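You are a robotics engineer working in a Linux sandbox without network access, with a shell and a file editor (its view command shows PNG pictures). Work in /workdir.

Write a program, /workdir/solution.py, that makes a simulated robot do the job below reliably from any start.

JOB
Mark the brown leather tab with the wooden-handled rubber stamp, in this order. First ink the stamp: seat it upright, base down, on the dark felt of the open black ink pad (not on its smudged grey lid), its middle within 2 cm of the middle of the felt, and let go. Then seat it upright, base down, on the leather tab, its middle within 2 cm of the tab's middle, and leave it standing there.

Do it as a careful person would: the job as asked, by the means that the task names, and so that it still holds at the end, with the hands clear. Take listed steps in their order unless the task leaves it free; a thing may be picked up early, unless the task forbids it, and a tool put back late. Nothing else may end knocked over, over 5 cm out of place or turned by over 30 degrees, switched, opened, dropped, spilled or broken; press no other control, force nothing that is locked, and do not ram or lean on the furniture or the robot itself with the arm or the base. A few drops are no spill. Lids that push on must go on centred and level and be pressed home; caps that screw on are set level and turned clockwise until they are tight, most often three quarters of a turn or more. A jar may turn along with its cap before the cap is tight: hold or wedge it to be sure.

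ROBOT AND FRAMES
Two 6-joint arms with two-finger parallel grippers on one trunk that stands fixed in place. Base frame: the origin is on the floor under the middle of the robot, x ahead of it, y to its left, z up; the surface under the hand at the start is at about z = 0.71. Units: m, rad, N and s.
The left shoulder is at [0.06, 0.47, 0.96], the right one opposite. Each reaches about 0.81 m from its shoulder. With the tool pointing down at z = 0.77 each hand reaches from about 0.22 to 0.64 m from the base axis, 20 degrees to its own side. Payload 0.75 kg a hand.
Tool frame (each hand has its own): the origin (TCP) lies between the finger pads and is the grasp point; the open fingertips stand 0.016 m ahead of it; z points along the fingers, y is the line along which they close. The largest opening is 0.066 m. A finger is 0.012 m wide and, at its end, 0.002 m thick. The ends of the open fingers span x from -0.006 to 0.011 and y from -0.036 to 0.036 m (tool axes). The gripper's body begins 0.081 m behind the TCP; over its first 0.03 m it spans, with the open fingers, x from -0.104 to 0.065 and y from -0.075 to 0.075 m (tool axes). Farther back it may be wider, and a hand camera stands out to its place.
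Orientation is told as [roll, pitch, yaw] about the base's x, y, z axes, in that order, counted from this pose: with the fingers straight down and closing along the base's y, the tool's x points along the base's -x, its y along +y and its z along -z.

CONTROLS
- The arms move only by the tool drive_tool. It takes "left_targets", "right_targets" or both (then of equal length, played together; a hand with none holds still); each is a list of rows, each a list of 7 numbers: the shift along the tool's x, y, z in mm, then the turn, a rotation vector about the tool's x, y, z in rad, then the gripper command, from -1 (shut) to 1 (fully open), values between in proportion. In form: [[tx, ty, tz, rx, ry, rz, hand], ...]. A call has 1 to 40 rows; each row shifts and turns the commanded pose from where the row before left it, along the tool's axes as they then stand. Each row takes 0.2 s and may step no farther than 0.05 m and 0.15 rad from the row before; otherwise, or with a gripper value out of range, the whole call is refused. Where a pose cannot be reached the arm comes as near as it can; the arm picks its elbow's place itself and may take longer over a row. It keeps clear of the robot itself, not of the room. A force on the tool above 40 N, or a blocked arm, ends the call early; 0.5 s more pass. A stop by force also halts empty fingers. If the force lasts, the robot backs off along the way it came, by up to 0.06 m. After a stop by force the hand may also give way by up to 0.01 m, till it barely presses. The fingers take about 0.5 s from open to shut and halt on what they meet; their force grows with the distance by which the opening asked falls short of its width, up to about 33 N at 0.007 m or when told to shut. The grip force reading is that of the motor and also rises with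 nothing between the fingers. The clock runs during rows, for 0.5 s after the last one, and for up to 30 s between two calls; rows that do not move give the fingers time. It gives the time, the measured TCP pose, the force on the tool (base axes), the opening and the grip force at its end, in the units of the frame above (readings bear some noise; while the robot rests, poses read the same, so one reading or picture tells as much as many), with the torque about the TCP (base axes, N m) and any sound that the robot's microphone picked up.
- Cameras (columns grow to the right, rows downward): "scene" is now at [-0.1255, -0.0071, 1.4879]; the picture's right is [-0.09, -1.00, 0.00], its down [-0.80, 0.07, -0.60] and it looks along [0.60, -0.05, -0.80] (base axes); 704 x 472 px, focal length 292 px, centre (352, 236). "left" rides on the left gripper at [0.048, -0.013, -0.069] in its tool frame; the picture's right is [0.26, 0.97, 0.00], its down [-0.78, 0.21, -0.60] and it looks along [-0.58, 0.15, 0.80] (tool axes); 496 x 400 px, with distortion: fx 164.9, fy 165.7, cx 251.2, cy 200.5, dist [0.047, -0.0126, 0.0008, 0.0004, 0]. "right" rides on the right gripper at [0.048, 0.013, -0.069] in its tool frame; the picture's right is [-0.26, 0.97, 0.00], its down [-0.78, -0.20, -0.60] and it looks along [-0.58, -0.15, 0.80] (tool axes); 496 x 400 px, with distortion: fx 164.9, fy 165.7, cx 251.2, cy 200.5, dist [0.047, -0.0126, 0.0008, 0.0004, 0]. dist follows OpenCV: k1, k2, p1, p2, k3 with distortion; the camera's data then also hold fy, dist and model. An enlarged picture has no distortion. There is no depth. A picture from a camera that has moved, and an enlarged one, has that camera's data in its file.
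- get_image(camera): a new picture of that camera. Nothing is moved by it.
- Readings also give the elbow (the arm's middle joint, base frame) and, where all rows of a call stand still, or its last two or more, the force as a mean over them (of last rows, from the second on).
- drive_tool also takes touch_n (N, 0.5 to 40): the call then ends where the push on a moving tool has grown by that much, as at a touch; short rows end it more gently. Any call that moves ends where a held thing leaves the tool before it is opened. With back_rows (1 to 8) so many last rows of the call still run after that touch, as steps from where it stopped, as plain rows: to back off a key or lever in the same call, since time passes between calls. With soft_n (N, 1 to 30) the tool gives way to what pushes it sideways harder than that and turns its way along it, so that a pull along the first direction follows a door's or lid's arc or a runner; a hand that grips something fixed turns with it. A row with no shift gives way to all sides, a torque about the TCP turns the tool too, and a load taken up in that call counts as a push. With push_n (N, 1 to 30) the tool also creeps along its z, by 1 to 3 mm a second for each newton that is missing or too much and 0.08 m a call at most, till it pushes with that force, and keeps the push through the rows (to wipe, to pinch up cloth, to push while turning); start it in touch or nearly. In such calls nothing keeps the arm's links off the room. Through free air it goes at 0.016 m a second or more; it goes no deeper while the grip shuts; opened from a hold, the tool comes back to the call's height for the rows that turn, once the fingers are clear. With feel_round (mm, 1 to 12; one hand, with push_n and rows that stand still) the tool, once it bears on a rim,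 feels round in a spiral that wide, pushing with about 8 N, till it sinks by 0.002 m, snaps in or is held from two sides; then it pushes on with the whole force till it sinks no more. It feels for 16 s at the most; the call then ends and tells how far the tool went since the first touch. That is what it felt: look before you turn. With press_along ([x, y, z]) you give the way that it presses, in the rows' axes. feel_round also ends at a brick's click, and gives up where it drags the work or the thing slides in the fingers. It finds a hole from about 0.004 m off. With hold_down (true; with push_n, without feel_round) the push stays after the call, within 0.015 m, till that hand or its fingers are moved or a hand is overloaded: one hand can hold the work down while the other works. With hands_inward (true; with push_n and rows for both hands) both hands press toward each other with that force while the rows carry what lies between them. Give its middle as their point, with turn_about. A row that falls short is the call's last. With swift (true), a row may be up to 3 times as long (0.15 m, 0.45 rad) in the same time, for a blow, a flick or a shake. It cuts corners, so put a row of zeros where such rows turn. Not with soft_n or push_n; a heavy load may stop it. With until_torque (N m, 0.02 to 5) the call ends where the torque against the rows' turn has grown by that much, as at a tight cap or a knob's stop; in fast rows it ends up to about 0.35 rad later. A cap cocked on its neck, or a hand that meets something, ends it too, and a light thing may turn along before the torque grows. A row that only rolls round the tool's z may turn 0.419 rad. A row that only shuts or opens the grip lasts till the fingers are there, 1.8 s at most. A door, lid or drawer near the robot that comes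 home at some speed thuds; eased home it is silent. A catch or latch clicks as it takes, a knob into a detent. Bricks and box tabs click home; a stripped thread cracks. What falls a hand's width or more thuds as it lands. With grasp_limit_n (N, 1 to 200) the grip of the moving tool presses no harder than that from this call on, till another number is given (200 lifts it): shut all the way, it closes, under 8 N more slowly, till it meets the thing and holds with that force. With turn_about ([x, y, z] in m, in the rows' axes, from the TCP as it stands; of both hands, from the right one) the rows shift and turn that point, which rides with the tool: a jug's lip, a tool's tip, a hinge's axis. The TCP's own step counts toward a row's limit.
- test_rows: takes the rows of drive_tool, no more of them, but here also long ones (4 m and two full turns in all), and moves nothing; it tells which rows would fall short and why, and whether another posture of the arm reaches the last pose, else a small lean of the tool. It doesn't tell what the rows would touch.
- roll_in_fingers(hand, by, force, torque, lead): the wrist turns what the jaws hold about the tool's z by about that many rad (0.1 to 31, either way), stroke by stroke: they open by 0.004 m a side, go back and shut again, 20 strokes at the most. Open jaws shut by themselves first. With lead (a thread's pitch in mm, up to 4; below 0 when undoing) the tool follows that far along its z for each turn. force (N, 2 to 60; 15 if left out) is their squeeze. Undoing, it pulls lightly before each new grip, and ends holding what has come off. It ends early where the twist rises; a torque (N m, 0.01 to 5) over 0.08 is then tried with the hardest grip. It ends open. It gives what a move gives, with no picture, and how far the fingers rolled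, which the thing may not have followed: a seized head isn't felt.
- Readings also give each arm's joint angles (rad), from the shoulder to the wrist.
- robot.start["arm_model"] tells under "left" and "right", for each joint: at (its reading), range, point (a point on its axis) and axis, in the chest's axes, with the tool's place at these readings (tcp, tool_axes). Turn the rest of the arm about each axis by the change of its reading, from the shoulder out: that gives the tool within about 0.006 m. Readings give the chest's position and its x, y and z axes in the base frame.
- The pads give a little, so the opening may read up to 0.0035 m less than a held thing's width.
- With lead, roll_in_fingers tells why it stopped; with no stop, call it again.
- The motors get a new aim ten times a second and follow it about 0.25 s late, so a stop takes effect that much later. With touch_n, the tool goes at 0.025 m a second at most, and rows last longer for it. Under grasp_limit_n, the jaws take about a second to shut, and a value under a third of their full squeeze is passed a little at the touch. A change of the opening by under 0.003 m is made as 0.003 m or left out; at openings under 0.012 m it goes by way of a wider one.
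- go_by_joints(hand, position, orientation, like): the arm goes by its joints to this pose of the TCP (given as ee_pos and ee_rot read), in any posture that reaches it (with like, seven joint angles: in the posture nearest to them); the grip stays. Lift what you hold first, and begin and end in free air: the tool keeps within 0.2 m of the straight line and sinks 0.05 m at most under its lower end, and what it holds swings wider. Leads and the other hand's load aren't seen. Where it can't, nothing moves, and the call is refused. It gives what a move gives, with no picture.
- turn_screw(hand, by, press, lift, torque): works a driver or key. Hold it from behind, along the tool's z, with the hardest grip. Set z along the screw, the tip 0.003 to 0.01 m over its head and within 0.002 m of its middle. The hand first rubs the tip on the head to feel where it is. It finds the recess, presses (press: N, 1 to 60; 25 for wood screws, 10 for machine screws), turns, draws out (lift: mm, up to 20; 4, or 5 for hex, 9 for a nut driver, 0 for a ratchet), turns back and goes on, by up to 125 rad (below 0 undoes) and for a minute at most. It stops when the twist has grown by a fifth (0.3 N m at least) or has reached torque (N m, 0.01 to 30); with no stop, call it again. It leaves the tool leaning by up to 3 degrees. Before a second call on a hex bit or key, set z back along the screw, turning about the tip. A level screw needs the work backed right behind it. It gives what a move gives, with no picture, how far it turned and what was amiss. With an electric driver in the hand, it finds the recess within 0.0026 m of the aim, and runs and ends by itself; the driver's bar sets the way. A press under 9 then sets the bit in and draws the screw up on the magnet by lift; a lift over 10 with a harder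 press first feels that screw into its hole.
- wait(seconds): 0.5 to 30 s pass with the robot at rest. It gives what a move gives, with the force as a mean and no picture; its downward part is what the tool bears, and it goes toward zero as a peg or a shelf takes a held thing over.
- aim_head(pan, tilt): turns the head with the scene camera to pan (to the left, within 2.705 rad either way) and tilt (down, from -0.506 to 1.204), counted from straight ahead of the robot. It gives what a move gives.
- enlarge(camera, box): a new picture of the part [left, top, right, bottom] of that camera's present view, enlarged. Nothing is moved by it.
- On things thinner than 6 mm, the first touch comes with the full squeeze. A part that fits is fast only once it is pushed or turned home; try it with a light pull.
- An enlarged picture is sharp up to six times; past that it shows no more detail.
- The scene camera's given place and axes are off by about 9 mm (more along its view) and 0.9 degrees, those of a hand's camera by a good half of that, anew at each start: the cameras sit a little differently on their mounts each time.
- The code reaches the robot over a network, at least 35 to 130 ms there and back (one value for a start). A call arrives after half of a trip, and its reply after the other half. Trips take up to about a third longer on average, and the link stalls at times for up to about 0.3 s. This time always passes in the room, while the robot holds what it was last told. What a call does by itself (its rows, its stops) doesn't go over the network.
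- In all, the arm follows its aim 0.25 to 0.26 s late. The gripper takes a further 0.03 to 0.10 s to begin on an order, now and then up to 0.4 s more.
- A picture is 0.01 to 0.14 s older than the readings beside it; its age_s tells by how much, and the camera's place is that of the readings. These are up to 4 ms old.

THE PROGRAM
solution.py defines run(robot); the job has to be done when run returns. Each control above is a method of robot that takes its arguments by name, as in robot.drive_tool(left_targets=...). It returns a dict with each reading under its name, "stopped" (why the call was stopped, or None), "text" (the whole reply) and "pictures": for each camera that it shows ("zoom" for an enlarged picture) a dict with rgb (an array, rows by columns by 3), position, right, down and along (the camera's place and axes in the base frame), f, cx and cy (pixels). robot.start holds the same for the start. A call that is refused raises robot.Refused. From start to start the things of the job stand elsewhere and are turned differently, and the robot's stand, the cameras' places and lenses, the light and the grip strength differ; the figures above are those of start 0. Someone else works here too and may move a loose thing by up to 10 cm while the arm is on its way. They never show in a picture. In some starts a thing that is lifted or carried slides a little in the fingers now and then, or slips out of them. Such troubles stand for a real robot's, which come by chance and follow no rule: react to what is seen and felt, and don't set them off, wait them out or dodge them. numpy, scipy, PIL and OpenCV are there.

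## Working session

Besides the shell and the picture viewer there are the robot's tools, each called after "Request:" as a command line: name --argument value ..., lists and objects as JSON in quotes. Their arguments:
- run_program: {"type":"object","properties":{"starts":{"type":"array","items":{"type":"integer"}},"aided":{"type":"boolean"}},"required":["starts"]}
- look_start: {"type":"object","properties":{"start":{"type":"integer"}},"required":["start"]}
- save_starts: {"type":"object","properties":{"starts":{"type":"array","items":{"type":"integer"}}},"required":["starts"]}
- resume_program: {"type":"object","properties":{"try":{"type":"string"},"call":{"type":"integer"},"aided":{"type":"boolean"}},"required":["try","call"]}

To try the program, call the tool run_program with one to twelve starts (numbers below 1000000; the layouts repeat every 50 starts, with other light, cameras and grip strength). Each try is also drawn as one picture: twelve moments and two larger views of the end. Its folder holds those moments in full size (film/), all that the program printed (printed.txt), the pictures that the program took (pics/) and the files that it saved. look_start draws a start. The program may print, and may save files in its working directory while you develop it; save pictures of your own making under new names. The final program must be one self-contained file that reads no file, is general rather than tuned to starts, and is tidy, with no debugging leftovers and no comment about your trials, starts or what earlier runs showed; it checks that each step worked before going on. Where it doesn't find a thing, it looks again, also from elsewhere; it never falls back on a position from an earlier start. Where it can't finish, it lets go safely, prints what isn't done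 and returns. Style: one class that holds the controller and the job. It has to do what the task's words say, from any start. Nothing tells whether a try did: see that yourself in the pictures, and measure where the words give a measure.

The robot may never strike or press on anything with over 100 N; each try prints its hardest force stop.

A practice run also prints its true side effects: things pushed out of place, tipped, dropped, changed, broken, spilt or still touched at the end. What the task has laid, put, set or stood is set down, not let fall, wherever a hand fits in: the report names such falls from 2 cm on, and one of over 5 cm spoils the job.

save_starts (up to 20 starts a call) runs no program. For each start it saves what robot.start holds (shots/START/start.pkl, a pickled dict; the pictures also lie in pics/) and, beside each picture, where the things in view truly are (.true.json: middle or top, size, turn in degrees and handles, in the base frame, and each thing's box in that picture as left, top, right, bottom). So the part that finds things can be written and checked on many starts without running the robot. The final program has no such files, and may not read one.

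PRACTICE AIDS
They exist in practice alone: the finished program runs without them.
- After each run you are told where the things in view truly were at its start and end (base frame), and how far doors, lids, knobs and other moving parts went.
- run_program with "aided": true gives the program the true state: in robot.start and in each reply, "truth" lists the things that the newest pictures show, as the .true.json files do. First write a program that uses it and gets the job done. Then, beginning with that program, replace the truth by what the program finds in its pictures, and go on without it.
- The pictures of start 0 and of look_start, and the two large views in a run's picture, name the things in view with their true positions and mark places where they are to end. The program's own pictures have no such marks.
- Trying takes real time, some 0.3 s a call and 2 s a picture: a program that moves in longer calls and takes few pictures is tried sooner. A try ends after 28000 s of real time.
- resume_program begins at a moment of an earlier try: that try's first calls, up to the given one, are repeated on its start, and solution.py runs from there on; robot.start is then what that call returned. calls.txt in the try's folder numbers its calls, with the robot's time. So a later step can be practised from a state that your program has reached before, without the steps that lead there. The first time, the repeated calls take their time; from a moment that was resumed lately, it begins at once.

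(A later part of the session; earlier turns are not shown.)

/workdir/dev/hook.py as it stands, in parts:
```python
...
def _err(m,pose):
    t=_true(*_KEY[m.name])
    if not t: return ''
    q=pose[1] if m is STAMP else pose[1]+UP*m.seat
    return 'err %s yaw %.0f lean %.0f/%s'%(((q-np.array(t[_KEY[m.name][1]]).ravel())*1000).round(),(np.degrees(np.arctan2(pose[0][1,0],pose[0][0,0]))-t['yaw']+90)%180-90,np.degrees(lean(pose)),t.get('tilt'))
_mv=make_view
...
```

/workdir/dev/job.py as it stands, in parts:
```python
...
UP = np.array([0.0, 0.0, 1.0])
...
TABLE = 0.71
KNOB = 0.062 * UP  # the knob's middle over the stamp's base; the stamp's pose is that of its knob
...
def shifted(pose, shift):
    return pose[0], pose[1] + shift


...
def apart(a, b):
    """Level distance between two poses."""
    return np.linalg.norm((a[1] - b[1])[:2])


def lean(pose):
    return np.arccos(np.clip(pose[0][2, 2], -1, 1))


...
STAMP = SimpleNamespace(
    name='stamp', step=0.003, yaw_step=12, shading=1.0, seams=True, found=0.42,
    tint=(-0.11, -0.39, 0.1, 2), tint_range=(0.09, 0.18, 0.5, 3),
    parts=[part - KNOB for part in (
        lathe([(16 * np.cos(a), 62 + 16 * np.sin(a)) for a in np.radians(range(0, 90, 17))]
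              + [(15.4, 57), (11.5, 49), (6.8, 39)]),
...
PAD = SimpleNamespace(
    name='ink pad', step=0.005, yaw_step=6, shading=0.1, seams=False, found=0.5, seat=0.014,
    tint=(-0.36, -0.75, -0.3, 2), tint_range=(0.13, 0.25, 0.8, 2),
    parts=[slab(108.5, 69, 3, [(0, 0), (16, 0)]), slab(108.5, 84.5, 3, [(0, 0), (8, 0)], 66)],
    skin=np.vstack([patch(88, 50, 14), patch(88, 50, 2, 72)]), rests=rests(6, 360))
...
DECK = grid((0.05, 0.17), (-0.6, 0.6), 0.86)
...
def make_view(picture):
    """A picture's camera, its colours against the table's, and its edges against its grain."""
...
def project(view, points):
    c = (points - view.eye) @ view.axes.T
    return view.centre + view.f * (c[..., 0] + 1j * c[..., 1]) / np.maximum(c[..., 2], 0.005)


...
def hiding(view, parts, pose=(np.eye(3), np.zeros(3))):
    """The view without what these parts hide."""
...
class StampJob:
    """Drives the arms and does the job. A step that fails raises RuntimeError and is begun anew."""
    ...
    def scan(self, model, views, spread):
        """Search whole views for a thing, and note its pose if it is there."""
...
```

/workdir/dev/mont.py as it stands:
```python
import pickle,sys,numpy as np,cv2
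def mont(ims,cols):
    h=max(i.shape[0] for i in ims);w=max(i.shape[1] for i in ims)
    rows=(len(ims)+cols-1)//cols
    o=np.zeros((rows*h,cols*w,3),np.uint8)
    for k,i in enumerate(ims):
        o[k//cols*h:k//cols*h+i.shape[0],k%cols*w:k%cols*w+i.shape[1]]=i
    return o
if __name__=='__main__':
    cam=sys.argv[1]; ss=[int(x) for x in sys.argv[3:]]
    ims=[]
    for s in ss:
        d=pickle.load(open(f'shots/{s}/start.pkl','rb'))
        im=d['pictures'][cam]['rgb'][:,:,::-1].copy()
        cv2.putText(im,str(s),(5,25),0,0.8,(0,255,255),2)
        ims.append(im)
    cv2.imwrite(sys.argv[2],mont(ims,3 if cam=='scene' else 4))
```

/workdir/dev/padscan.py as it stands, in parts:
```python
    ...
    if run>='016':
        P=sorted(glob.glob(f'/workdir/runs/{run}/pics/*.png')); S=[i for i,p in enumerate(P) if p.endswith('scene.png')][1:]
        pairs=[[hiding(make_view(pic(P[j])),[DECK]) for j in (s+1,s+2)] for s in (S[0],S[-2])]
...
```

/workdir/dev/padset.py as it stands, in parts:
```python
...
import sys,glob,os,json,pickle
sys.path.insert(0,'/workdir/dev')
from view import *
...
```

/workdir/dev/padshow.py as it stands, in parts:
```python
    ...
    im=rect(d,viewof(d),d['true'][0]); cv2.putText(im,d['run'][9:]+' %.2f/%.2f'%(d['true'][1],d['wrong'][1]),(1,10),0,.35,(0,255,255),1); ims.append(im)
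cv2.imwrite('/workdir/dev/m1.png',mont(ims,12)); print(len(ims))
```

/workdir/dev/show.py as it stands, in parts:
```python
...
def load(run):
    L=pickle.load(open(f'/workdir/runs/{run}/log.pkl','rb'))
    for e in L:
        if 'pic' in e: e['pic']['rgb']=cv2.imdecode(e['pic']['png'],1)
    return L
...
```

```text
truly, at the end (base frame, m): rubber stamp middle [0.288, -0.333, 0.752], turned 144.0 degrees; ink pad top [0.427, -0.01, 0.724], turned -172.0 degrees; middle of the leather tab top [0.288, -0.33, 0.713], turned 54.0 degrees; leather tab middle [0.288, -0.33, 0.712], turned -36.0 degrees; zip bag middle [0.526, 0.373, 0.741], its own corners [[0.582, 0.384, 0.737], [0.532, 0.432, 0.746], [0.47, 0.365, 0.746], [0.524, 0.319, 0.746]], 100% lying open; zip bag middle [0.552, 0.376, 0.742], its own corners [[0.542, 0.314, 0.743], [0.605, 0.342, 0.744], [0.563, 0.436, 0.741], [0.501, 0.403, 0.751]], 100% lying open; zip bag middle [0.557, 0.454, 0.738], its own corners [[0.559, 0.393, 0.736], [0.615, 0.434, 0.738], [0.558, 0.51, 0.725], [0.503, 0.466, 0.724]], 97% lying open; zip bag middle [0.565, 0.425, 0.742], its own corners [[0.59, 0.364, 0.739], [0.63, 0.433, 0.74], [0.542, 0.483, 0.751], [0.505, 0.414, 0.751]], 100% lying open; zip bag middle [0.564, 0.31, 0.741], its own corners [[0.513, 0.357, 0.749], [0.507, 0.272, 0.732], [0.611, 0.263, 0.747], [0.617, 0.348, 0.739]], 100% lying open; zip bag middle [0.6, 0.395, 0.74], its own corners [[0.603, 0.328, 0.738], [0.665, 0.38, 0.74], [0.599, 0.459, 0.747], [0.539, 0.405, 0.741]], 100% lying open; zip bag middle [0.621, 0.451, 0.743], its own corners [[0.582, 0.492, 0.748], [0.569, 0.433, 0.743], [0.657, 0.412, 0.743], [0.67, 0.471, 0.738]], 100% lying open; bag wad middle [0.604, 0.414, 0.726], turned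 -87.0 degrees; zip bag middle [0.587, 0.274, 0.742], its own corners [[0.593, 0.336, 0.738], [0.532, 0.304, 0.746], [0.578, 0.215, 0.739], [0.64, 0.249, 0.745]], 100% lying open; bag wad middle [0.604, 0.336, 0.726], turned -93.0 degrees; zip bag middle [0.636, 0.475, 0.738], its own corners [[0.609, 0.42, 0.738], [0.678, 0.43, 0.734], [0.665, 0.527, 0.744], [0.596, 0.518, 0.738]], 100% lying open; zip bag middle [0.65, 0.39, 0.741], its own corners [[0.65, 0.453, 0.737], [0.591, 0.413, 0.744], [0.647, 0.33, 0.737], [0.706, 0.37, 0.748]], 100% lying open
The stamp stands on the ink pad.
The stamp stands on the leather tab.
```

```bash
cd /workdir; export OMP_NUM_THREADS=1; cat > dev/inkcheck.py <<'EOF'
# crops of the second and the last survey: stamp against the felt's middle (green: 2 cm circle, red: stamp's foot)
import sys,glob,json,os
sys.path.insert(0,'/workdir/dev')
from job import *
from mont import mont
def pic(p):
    d=json.load(open(p[:-4]+'.json')); d['rgb']=cv2.imread(p)[:,:,::-1].copy(); return d
ims=[]
for run in sys.argv[1:]:
    P=sorted(glob.glob(f'/workdir/runs/{run}/pics/*.png')); S=[i for i,p in enumerate(P) if p.endswith('scene.png')][1:]
    def survey(k):
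        pics=[pic(p) for p in P[k+1:k+3]]; tiles=[(hiding(make_view(p),[DECK]),np.array([.4,y,TABLE])) for p,y in zip(pics,(.2,-.2))]
        J=StampJob.__new__(StampJob); J.where={}
        for m in (PAD,STAMP): J.scan(m,tiles,J.SCENE_SPREAD)
        return pics,tiles,J.where.get('stamp'),J.where.get('ink pad')
    ink=None
    for k in S[:-1]:
        s=survey(k)
        if ink is None: ink=s
        if s[2] is not None and s[3] is not None and apart(s[2],s[3])<0.04: ink=s; break
    for n,(pics,tiles,st,pad) in enumerate((ink,survey(S[-1]))):
        if st is None:
            print(run,n,'stamp not seen by the scene camera'); st=shifted(pad,KNOB+UP*.014) if n==0 and pad else (np.eye(3),np.array([.25,-.2,.775]))
        i=0 if st[1][1]>0 else 1; v=tiles[i][0]; im=pics[i]['rgb'][:,:,::-1].copy(); txt='end' if n else 'pad?'
        if n==0 and pad is not None:
            seat=pad[1]+UP*.014; sight=st[1]-v.eye; off=st[1]-seat-KNOB; off=off-sight*off[2]/sight[2]; txt='felt %.0f mm'%(1000*np.linalg.norm(off))
            for q in project(v,seat+.02*np.array([[np.cos(a),np.sin(a),0] for a in np.arange(0,6.28,.16)])): cv2.circle(im,(int(q.real),int(q.imag)),1,(0,255,0),-1)
            q=project(v,seat+off); cv2.circle(im,(int(q.real),int(q.imag)),2,(0,0,255),-1)
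            print(run,txt,'lean %.0f'%np.degrees(lean(st)),'surveys',len(S)+1,flush=True)
        c=project(v,st[1]-UP*.045); im=cv2.getRectSubPix(im,(300,300),(c.real,c.imag)); im=cv2.resize(im,(300,300))
        cv2.putText(im,run[4:]+' '+txt,(3,14),0,.5,(0,255,255),1); ims.append(im)
n=len(ims)//2; ims=ims[::2]+ims[1::2]
cv2.imwrite(os.environ.get('OUT','/workdir/dev/m1.png'),mont(ims,n))
EOF
(OUT=dev/m1.png python3 dev/inkcheck.py 019_start42 019_start43 019_start44 019_start45 019_start46 019_start47 > /tmp/a.txt 2>&1 &
OUT=dev/m2.png python3 dev/inkcheck.py 019_start48 019_start49 019_start139 019_start88 019_start121 019_start172 > /tmp/b.txt 2>&1; wait); cat /tmp/a.txt /tmp/b.txt
```

```text
019_start42 felt 3 mm lean 0 surveys 4
019_start43 felt 5 mm lean 0 surveys 4
019_start44 felt 2 mm lean 0 surveys 4
019_start45 felt 4 mm lean 0 surveys 9
019_start46 felt 2 mm lean 0 surveys 4
019_start47 felt 10 mm lean 0 surveys 5
019_start48 felt 1 mm lean 0 surveys 4
019_start49 felt 5 mm lean 0 surveys 4
019_start139 felt 1 mm lean 0 surveys 4
019_start88 felt 5 mm lean 0 surveys 4
019_start121 felt 3 mm lean 0 surveys 4
019_start172 felt 5 mm lean 0 surveys 4
```

View /workdir/runs/019_start45/film.png

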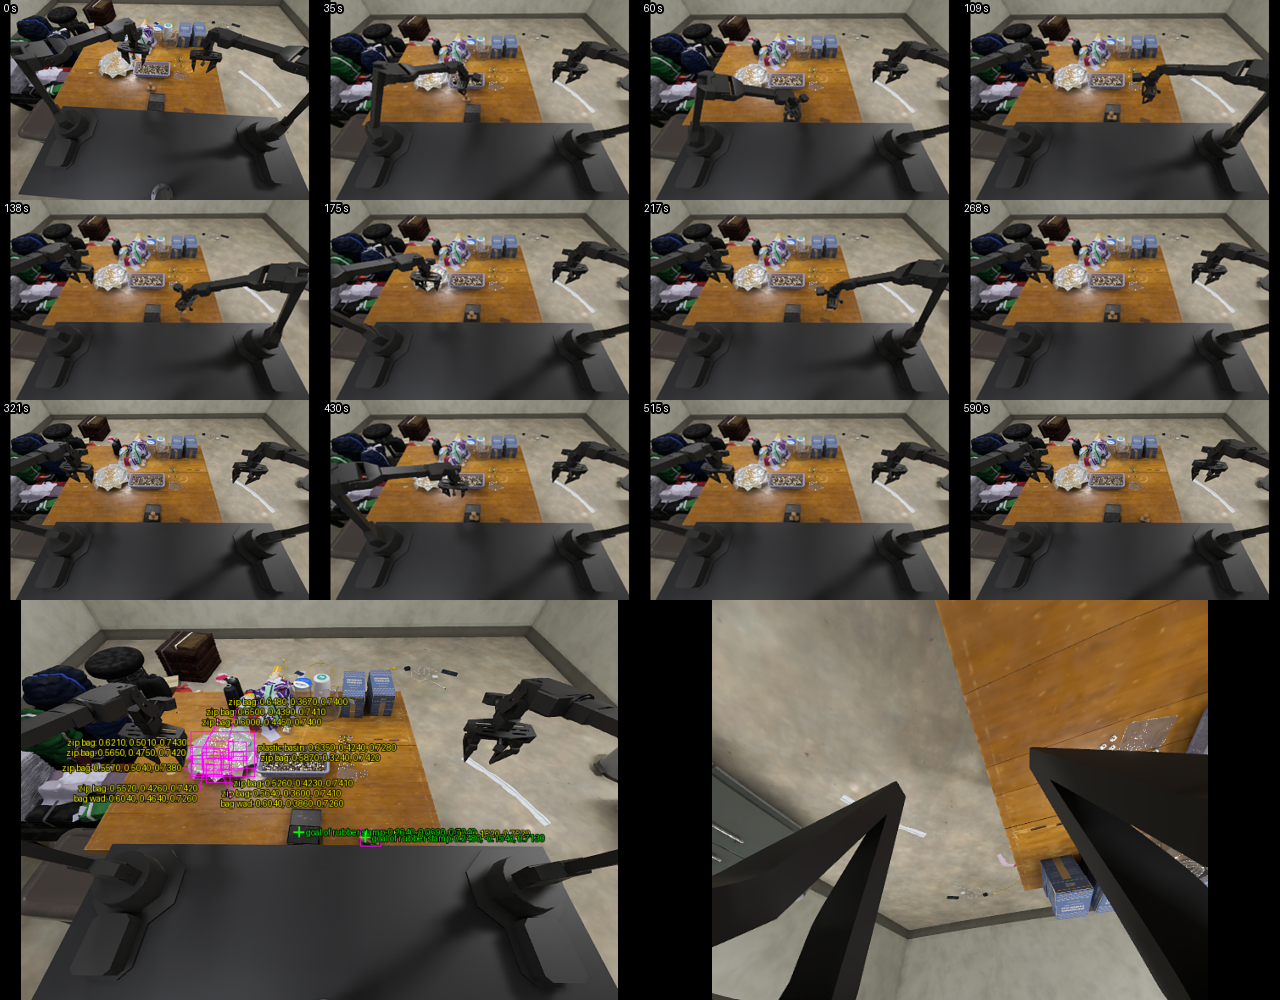

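View /workdir/dev/m1.png

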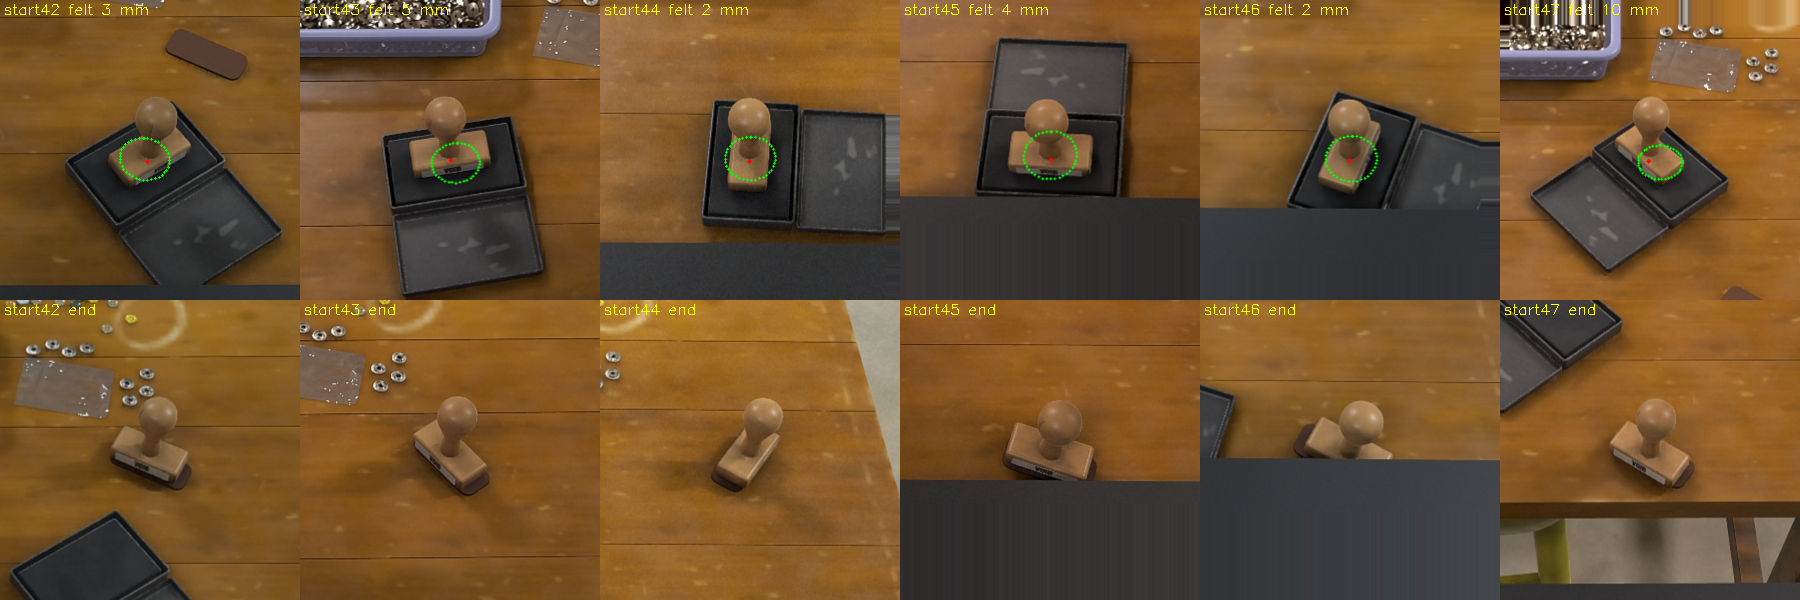

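View /workdir/dev/m2.png

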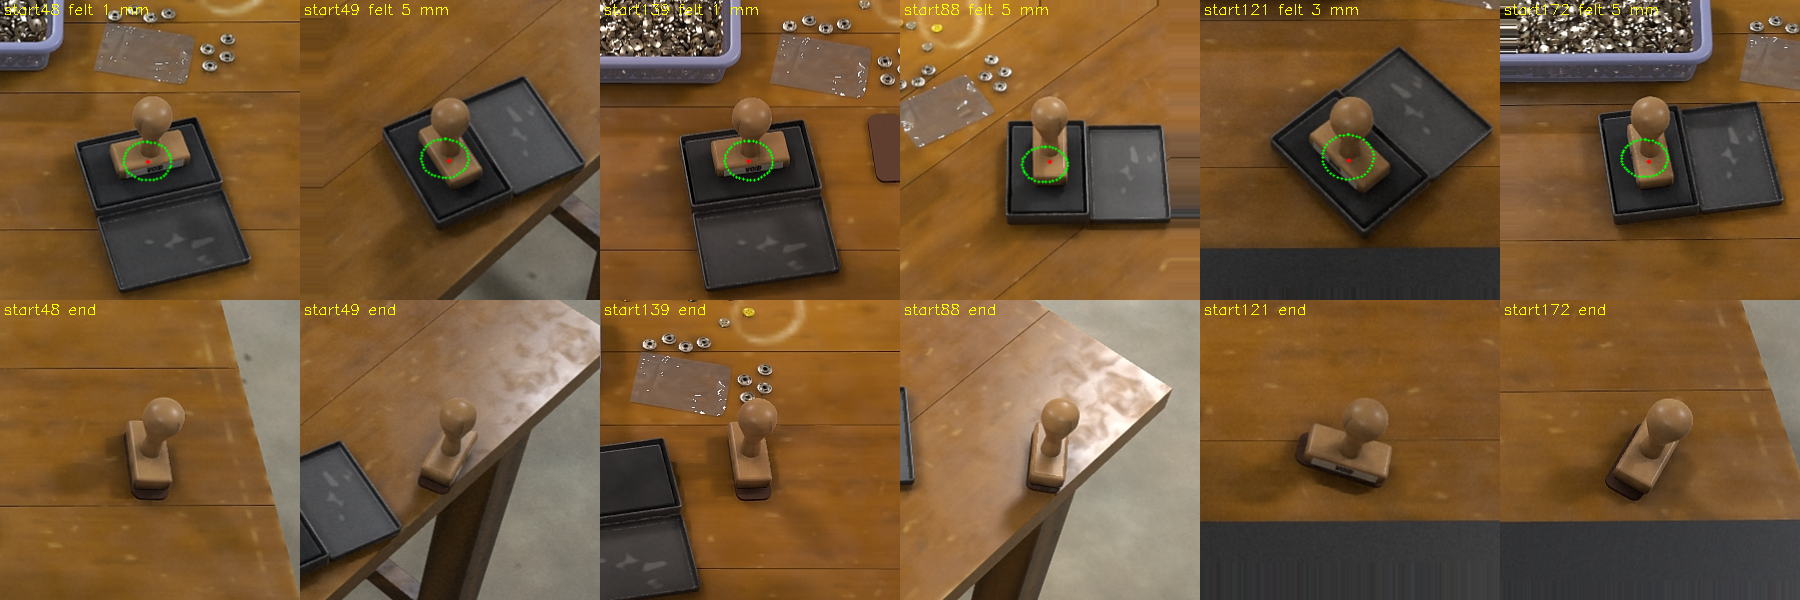

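```bash
cd /workdir; cat dev/build.sh; cat dev/hook.py | head -120; sed -n 1,5p runs/019_start45/calls.txt | cut -c1-300; ls runs/019_start45; ls runs/019_start45/pics | grep png | tr '\n' ' '
```

```text
cd /workdir; cat dev/job.py dev/hook.py > solution.py; python3 -m py_compile solution.py


# ---- development hook: logs pictures, fits and (when aided) the truth ----
import pickle, time, traceback
_LOG=[]; _T={'truth':[]}; _F=open('trace.txt','w')
def _say(*a): print(*a,file=_F,flush=True)
def _true(name,key):
    t=[t for t in _T['truth'] if t['name']==name and key in t]
    return t[0] if t else None
_KEY={'stamp':('rubber stamp','handles'),'ink pad':('ink pad','top'),'leather tab':('leather tab','centre')}
class _Robot:
    def __init__(s,r): s._r=r; s.Refused=r.Refused; s.start=r.start; s.n=0
    def __getattr__(s,k):
        f=getattr(s._r,k)
        def g(**kw):
            z=f(**kw); s.n+=1
            for t in z.get('truth') or []:
                old=[u for u in _T['truth'] if (u['name'],'top' in u)==(t['name'],'top' in t)]
                if old and 'centre' in t and t['name'] in('ink pad','leather tab') and np.linalg.norm(np.array(t['centre'])-old[0]['centre'])>.004: _say('TRUE MOVE',t['name'],old[0]['centre'],t['centre'],old[0]['yaw'],t['yaw'])
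                _T['truth']=[u for u in _T['truth'] if u not in old]+[t]
            if k=='enlarge':
                c=dict(z['pictures']['zoom']); c['png']=cv2.imencode('.png',c.pop('rgb'))[1]
                _LOG.append(dict(tag=sys._getframe(3).f_code.co_name,cam=kw['camera'],pic=c,truth=_T['truth'],seen=z.get('truth'),call=s.n,fits=[],mount=dict(_J.mount),where=dict(_J.where),load=_J.load and dict(vars(_J.load)),
                    r={a:b for a,b in _J.reading.items() if a not in('pictures','truth','arm_model')}))
            if k=='drive_tool' and (z['stopped'] or 'short' in z['text']): _say('  STOP',s.n,z['stopped'],[l[:260] for l in z['text'].split('\n') if 'short' in l][:1])
            return z
        return g
import sys
def _err(m,pose):
    t=_true(*_KEY[m.name])
    if not t: return ''
    q=pose[1] if m is STAMP else pose[1]+UP*m.seat
    return 'err %s yaw %.0f lean %.0f/%s'%(((q-np.array(t[_KEY[m.name][1]]).ravel())*1000).round(),(np.degrees(np.arctan2(pose[0][1,0],pose[0][0,0]))-t['yaw']+90)%180-90,np.degrees(lean(pose)),t.get('tilt'))
_mv=make_view
def make_view(p):
    v=_mv(p); v.idx=len(_LOG)-1; return v
_search=search
def search(view,model,poses,spots,spread,**kw):
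    t0=time.time(); f=_search(view,model,poses,spots,spread,**kw)
    if f.score>0:
        _LOG[view.idx]['fits'].append((model.name,f.pose,f.score))
        if f.score>.35 or len(spots)<10000: _say('    pic',view.idx,model.name,len(poses),'%.2f v%.1f'%(f.score,f.visible),(f.pose[1]*1000).round(),_err(model,f.pose),'%.1fs'%(time.time()-t0))
    return f
class _Job(StampJob):
    def move(s,hand,goal,*a,**k):
        n=s.robot.n; r=super().move(hand,goal,*a,**k)
        _say('  move',sys._getframe(1).f_code.co_name,hand[0],s.robot.n-n,'calls, off',((s.tool(hand)[1]-goal[1])*1000).round(1),'call',s.robot.n) if s.robot.n>n and sys._getframe(1).f_code.co_name!='park' else 0
        return r
    def make_plan(s,*a):
        t0=time.time(); p=super().make_plan(*a); _say('plan',p.hand,p.heading,round(np.degrees(np.arccos(-p.turned[2,2]))),'%.1f'%p.cost,'direct',p.direct,'%.1fs'%(time.time()-t0),'t',s.reading['t']); return p
    def drive(s,hand,tw,**k):
        a=s.aim[hand]
        for t in tw: a=turn(t[3:])@a
        super().drive(hand,tw,**k); d=np.linalg.norm(turn_between(a,s.tool(hand)[0]))
        if d>.05: _say('  AIM off %.3f'%d,sys._getframe(1).f_code.co_name,s.robot.n)
    def look_past_load(s):
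        v=super().look_past_load(); h=s.load.hand; t=_true('rubber stamp','handles'); P=compose(s.tool(h),s.load.pose)
        f=fit(hiding(SimpleNamespace(**{**vars(v),'clear':np.ones_like(v.clear)}),s.fingers(h),s.tool(h)),STAMP,P,s.HAND_SPREAD); _LOG[-1]['fits'].append(('stamp',P,f.score))
        _say('    pic',len(_LOG)-1,'held %.2f v%.1f'%(f.match,f.visible),(s.load.pose[1]*1000).round(1),'open',s.reading[h+'_opening'],s.reading[h+'_gripper_force'],'foot %.3f'%(P[1][2]-.062),t and t['foot_top_z'][0],_err(STAMP,P),'Fz',s.reading[h+'_wrist_force'][2])
        return v
    def shown_off(s,target):
        r=super().shown_off(target); a,b=_true('rubber stamp','handles'),_true(*_KEY[target.name])
        o='' if not(a and b) else 'TRUE off %s yaw %.0f tilt %s'%(((np.ravel(a['handles'])-np.ravel(b[_KEY[target.name][1]]))[:2]*1000).round(),(a['yaw']-b['yaw']+90)%180-90,a['tilt'])
        _say('RESULT',target.name,not r,o,'seen',[round(apart(s.where['stamp'],s.where[target.name])*1000) if 'stamp' in s.where and target.name in s.where else sorted(s.where)],'t',s.reading['t'],'mount',{h[0]:((m[0]*1000).round(1),round(float(m[1]),2)) for h,m in s.mount.items()}); return r
def run(robot):
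    global _J
    np.set_printoptions(suppress=True,linewidth=200)
    r=_Robot(robot); _T['truth']=robot.start.get('truth') or []
    _J=_Job(r)
    try: _J.run()
    except Exception: _say(traceback.format_exc()); raise
    finally: pickle.dump(_LOG,open('log.pkl','wb'))
1 1.2 s aim_head
2 2.6 s drive_tool
3 4.0 s drive_tool
4 5.5 s drive_tool
5 6.9 s drive_tool
calls.txt
film
film.png
pics
printed.txt
solution.py
000_left.png 000_right.png 000_scene.png 007_scene.png 008_zoom.png 009_zoom.png 014_zoom.png 018_zoom.png 023_zoom.png 025_zoom.png 027_zoom.png 032_zoom.png 036_zoom.png 038_zoom.png 043_zoom.png 047_zoom.png 053_scene.png 054_zoom.png 055_zoom.png 059_zoom.png 065_zoom.png 073_zoom.png 078_zoom.png 080_zoom.png 085_zoom.png 087_zoom.png 091_zoom.png 097_zoom.png 098_zoom.png 108_zoom.png 117_scene.png 118_zoom.png 119_zoom.png 123_zoom.png 128_zoom.png 136_zoom.png 139_zoom.png 141_zoom.png 144_zoom.png 148_zoom.png 152_zoom.png 156_zoom.png 158_zoom.png 160_zoom.png 167_zoom.png 176_scene.png 177_zoom.png 178_zoom.png 182_zoom.png 187_zoom.png 194_zoom.png 197_zoom.png 200_zoom.png 202_zoom.png 205_zoom.png 209_zoom.png 215_zoom.png 216_zoom.png 224_zoom.png 233_scene.png 234_zoom.png 235_zoom.png 239_zoom.png 244_zoom.png 251_zoom.png 253_zoom.png 255_zoom.png 261_zoom.png 263_zoom.png 265_zoom.png 270_zoom.png 274_zoom.png 276_zoom.png 277_zoom.png 284_zoom.png 293_scene.png 294_zoom.png 295_zoom.png 298_zoom.png 304_zoom.png 310_zoom.png 314_zoom.png 316_zoom.png 318_zoom.png 320_zoom.png 323_zoom.png 327_zoom.png 328_zoom.png 336_zoom.png 344_scene.png 345_zoom.png 346_zoom.png 349_zoom.png 355_zoom.png 362_zoom.png 367_zoom.png 373_zoom.png 375_zoom.png 377_zoom.png 381_zoom.png 385_zoom.png 389_zoom.png 391_zoom.png 394_zoom.png 399_zoom.png 403_zoom.png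 408_scene.png 409_zoom.png 410_zoom.png 
```

```bash
cd /workdir; sh dev/build.sh
```

```text
(no output)
```

Request:
run_program --starts '[45,47]' --aided true

```text
start 45: the program ran to its end; ended at 587 s after 369 calls; force stops 0; side effects: none; picture: runs/020_start45/film.png
truly, at the start (base frame, m): rubber stamp middle [0.413, 0.117, 0.749], turned -90.0 degrees; ink pad top [0.264, 0.069, 0.724], turned -93.0 degrees; middle of the leather tab top [0.248, -0.154, 0.713], turned 160.0 degrees; leather tab middle [0.248, -0.154, 0.712], turned 70.0 degrees; snap fastener middle [0.528, -0.151, 0.712], turned -56.0 degrees; snap fastener middle [0.539, -0.168, 0.712], turned -53.0 degrees; snap fastener middle [0.549, -0.151, 0.712], turned -85.0 degrees; snap fastener middle [0.561, -0.17, 0.712], turned -86.0 degrees; zip bag middle [0.546, -0.091, 0.711], its own corners [[0.508, -0.129, 0.711], [0.566, -0.141, 0.711], [0.584, -0.058, 0.711], [0.525, -0.046, 0.711]], 100% lying open; ink pad middle [0.3, 0.067, 0.718], turned -93.0 degrees; snap fastener middle [0.593, -0.117, 0.712], turned -64.0 degrees; snap fastener middle [0.588, -0.099, 0.712], turned -44.0 degrees; snap tray middle [0.582, 0.123, 0.734], turned -90.0 degrees; snap fastener middle [0.598, -0.084, 0.712], turned -17.0 degrees; snap fastener middle [0.591, -0.066, 0.712], turned -18.0 degrees; zip bag middle [0.587, 0.324, 0.742], its own corners [[0.593, 0.386, 0.738], [0.532, 0.354, 0.746], [0.578, 0.264, 0.739], [0.64, 0.299, 0.745]], 100% lying open
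truly, at the end (base frame, m): rubber stamp middle [0.259, -0.161, 0.752], turned -107.0 degrees; ink pad top [0.264, 0.069, 0.724], turned -93.0 degrees; middle of the leather tab top [0.248, -0.154, 0.713], turned 161.0 degrees; zip bag middle [0.526, 0.423, 0.741], its own corners [[0.582, 0.434, 0.737], [0.532, 0.482, 0.746], [0.47, 0.414, 0.746], [0.524, 0.369, 0.746]], 100% lying open; zip bag middle [0.552, 0.426, 0.742], its own corners [[0.542, 0.364, 0.743], [0.605, 0.392, 0.744], [0.563, 0.486, 0.741], [0.501, 0.453, 0.751]], 100% lying open; zip bag middle [0.564, 0.36, 0.741], its own corners [[0.513, 0.407, 0.749], [0.507, 0.322, 0.732], [0.611, 0.313, 0.747], [0.618, 0.398, 0.739]], 100% lying open; zip bag middle [0.565, 0.475, 0.742], its own corners [[0.59, 0.414, 0.739], [0.63, 0.482, 0.74], [0.542, 0.533, 0.751], [0.505, 0.464, 0.751]], 100% lying open; zip bag middle [0.557, 0.504, 0.738], its own corners [[0.559, 0.442, 0.736], [0.615, 0.484, 0.738], [0.558, 0.56, 0.725], [0.503, 0.516, 0.724]], 97% lying open; zip bag middle [0.6, 0.445, 0.74], its own corners [[0.603, 0.378, 0.738], [0.665, 0.43, 0.74], [0.599, 0.509, 0.747], [0.539, 0.455, 0.741]], 100% lying open; zip bag middle [0.587, 0.324, 0.742], its own corners [[0.593, 0.386, 0.738], [0.532, 0.354, 0.746], [0.578, 0.264, 0.739], [0.64, 0.299, 0.745]], 100% lying open; bag wad middle [0.604, 0.464, 0.726], turned -87.0 degrees; bag wad middle [0.604, 0.386, 0.726], turned -93.0 degrees; zip bag middle [0.621, 0.501, 0.743], its own corners [[0.582, 0.542, 0.748], [0.569, 0.483, 0.743], [0.657, 0.462, 0.743], [0.67, 0.521, 0.738]], 100% lying open; zip bag middle [0.65, 0.439, 0.741], its own corners [[0.65, 0.502, 0.737], [0.591, 0.463, 0.744], [0.647, 0.38, 0.737], [0.706, 0.42, 0.748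]], 100% lying open; zip bag middle [0.648, 0.367, 0.74], its own corners [[0.584, 0.391, 0.744], [0.598, 0.322, 0.743], [0.707, 0.343, 0.737], [0.692, 0.41, 0.752]], 100% lying open; plastic basin middle [0.635, 0.424, 0.728], turned -90.0 degrees
The stamp stands on the ink pad.
Beginning the step anew: the leather tab is out of reach with this grip.
Beginning the step anew: the leather tab is out of reach with this grip.
Beginning the step anew: the leather tab is out of reach with this grip.
Beginning the step anew: the leather tab is out of reach with this grip.
Beginning the step anew: the leather tab is out of reach with this grip.
The stamp stands on the leather tab.

start 47: the program ran to its end; ended at 179 s after 116 calls; force stops 0; side effects: none; picture: runs/020_start47/film.png
truly, at the start (base frame, m): rubber stamp middle [0.365, 0.252, 0.749], turned -90.0 degrees; ink pad top [0.506, -0.054, 0.724], turned 40.0 degrees; middle of the leather tab top [0.352, -0.133, 0.713], turned 143.0 degrees; leather tab middle [0.352, -0.133, 0.712], turned 53.0 degrees; ink pad middle [0.483, -0.026, 0.718], turned 40.0 degrees; snap tray middle [0.682, 0.123, 0.734], turned -90.0 degrees; zip bag middle [0.664, 0.36, 0.741], its own corners [[0.613, 0.407, 0.749], [0.607, 0.322, 0.732], [0.711, 0.313, 0.747], [0.718, 0.397, 0.739]], 100% lying open; zip bag middle [0.687, 0.324, 0.742], its own corners [[0.693, 0.386, 0.738], [0.632, 0.354, 0.746], [0.678, 0.264, 0.739], [0.74, 0.299, 0.745]], 100% lying open; zip bag middle [0.646, -0.091, 0.711], its own corners [[0.608, -0.129, 0.711], [0.666, -0.141, 0.711], [0.684, -0.058, 0.711], [0.625, -0.046, 0.711]], 100% lying open; zip bag middle [0.626, 0.423, 0.741], its own corners [[0.682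, 0.433, 0.737], [0.632, 0.482, 0.746], [0.57, 0.414, 0.746], [0.624, 0.368, 0.746]], 100% lying open; zip bag middle [0.652, 0.426, 0.742], its own corners [[0.642, 0.364, 0.743], [0.705, 0.392, 0.744], [0.663, 0.485, 0.741], [0.601, 0.453, 0.751]], 100% lying open
truly, at the end (base frame, m): rubber stamp middle [0.351, -0.128, 0.752], turned -127.0 degrees; ink pad top [0.506, -0.054, 0.724], turned 40.0 degrees; middle of the leather tab top [0.352, -0.133, 0.713], turned 143.0 degrees; zip bag middle [0.626, 0.423, 0.741], its own corners [[0.682, 0.433, 0.737], [0.632, 0.482, 0.746], [0.57, 0.414, 0.746], [0.624, 0.368, 0.746]], 100% lying open; zip bag middle [0.652, 0.426, 0.742], its own corners [[0.642, 0.364, 0.743], [0.705, 0.392, 0.744], [0.663, 0.485, 0.741], [0.601, 0.453, 0.751]], 100% lying open; zip bag middle [0.664, 0.36, 0.741], its own corners [[0.613, 0.407, 0.749], [0.607, 0.322, 0.732], [0.711, 0.313, 0.747], [0.718, 0.397, 0.739]], 100% lying open; leather tab middle [0.352, -0.133, 0.712], turned 53.0 degrees; zip bag middle [0.657, 0.504, 0.738], its own corners [[0.659, 0.442, 0.736], [0.715, 0.484, 0.738], [0.658, 0.56, 0.725], [0.603, 0.516, 0.724]], 97% lying open; zip bag middle [0.665, 0.475, 0.742], its own corners [[0.69, 0.414, 0.739], [0.73, 0.482, 0.74], [0.642, 0.533, 0.751], [0.605, 0.464, 0.751]], 100% lying open; zip bag middle [0.687, 0.324, 0.742], its own corners [[0.693, 0.386, 0.738], [0.632, 0.354, 0.746], [0.678, 0.264, 0.739], [0.74, 0.299, 0.745]], 100% lying open; zip bag middle [0.7, 0.445, 0.74], its own corners [[0.703, 0.378, 0.738], [0.765, 0.43, 0.74], [0.699, 0.509, 0.747], [0.639, 0.455, 0.741]], 100% lying open; bag wad middle [0.704, 0.386, 0.726], turned -93.0 degrees; bag wad middle [0.704, 0.464, 0.726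], turned -87.0 degrees; zip bag middle [0.721, 0.501, 0.743], its own corners [[0.682, 0.542, 0.748], [0.669, 0.483, 0.743], [0.757, 0.462, 0.743], [0.77, 0.521, 0.738]], 100% lying open
The stamp stands on the ink pad.
The stamp stands on the leather tab.
```

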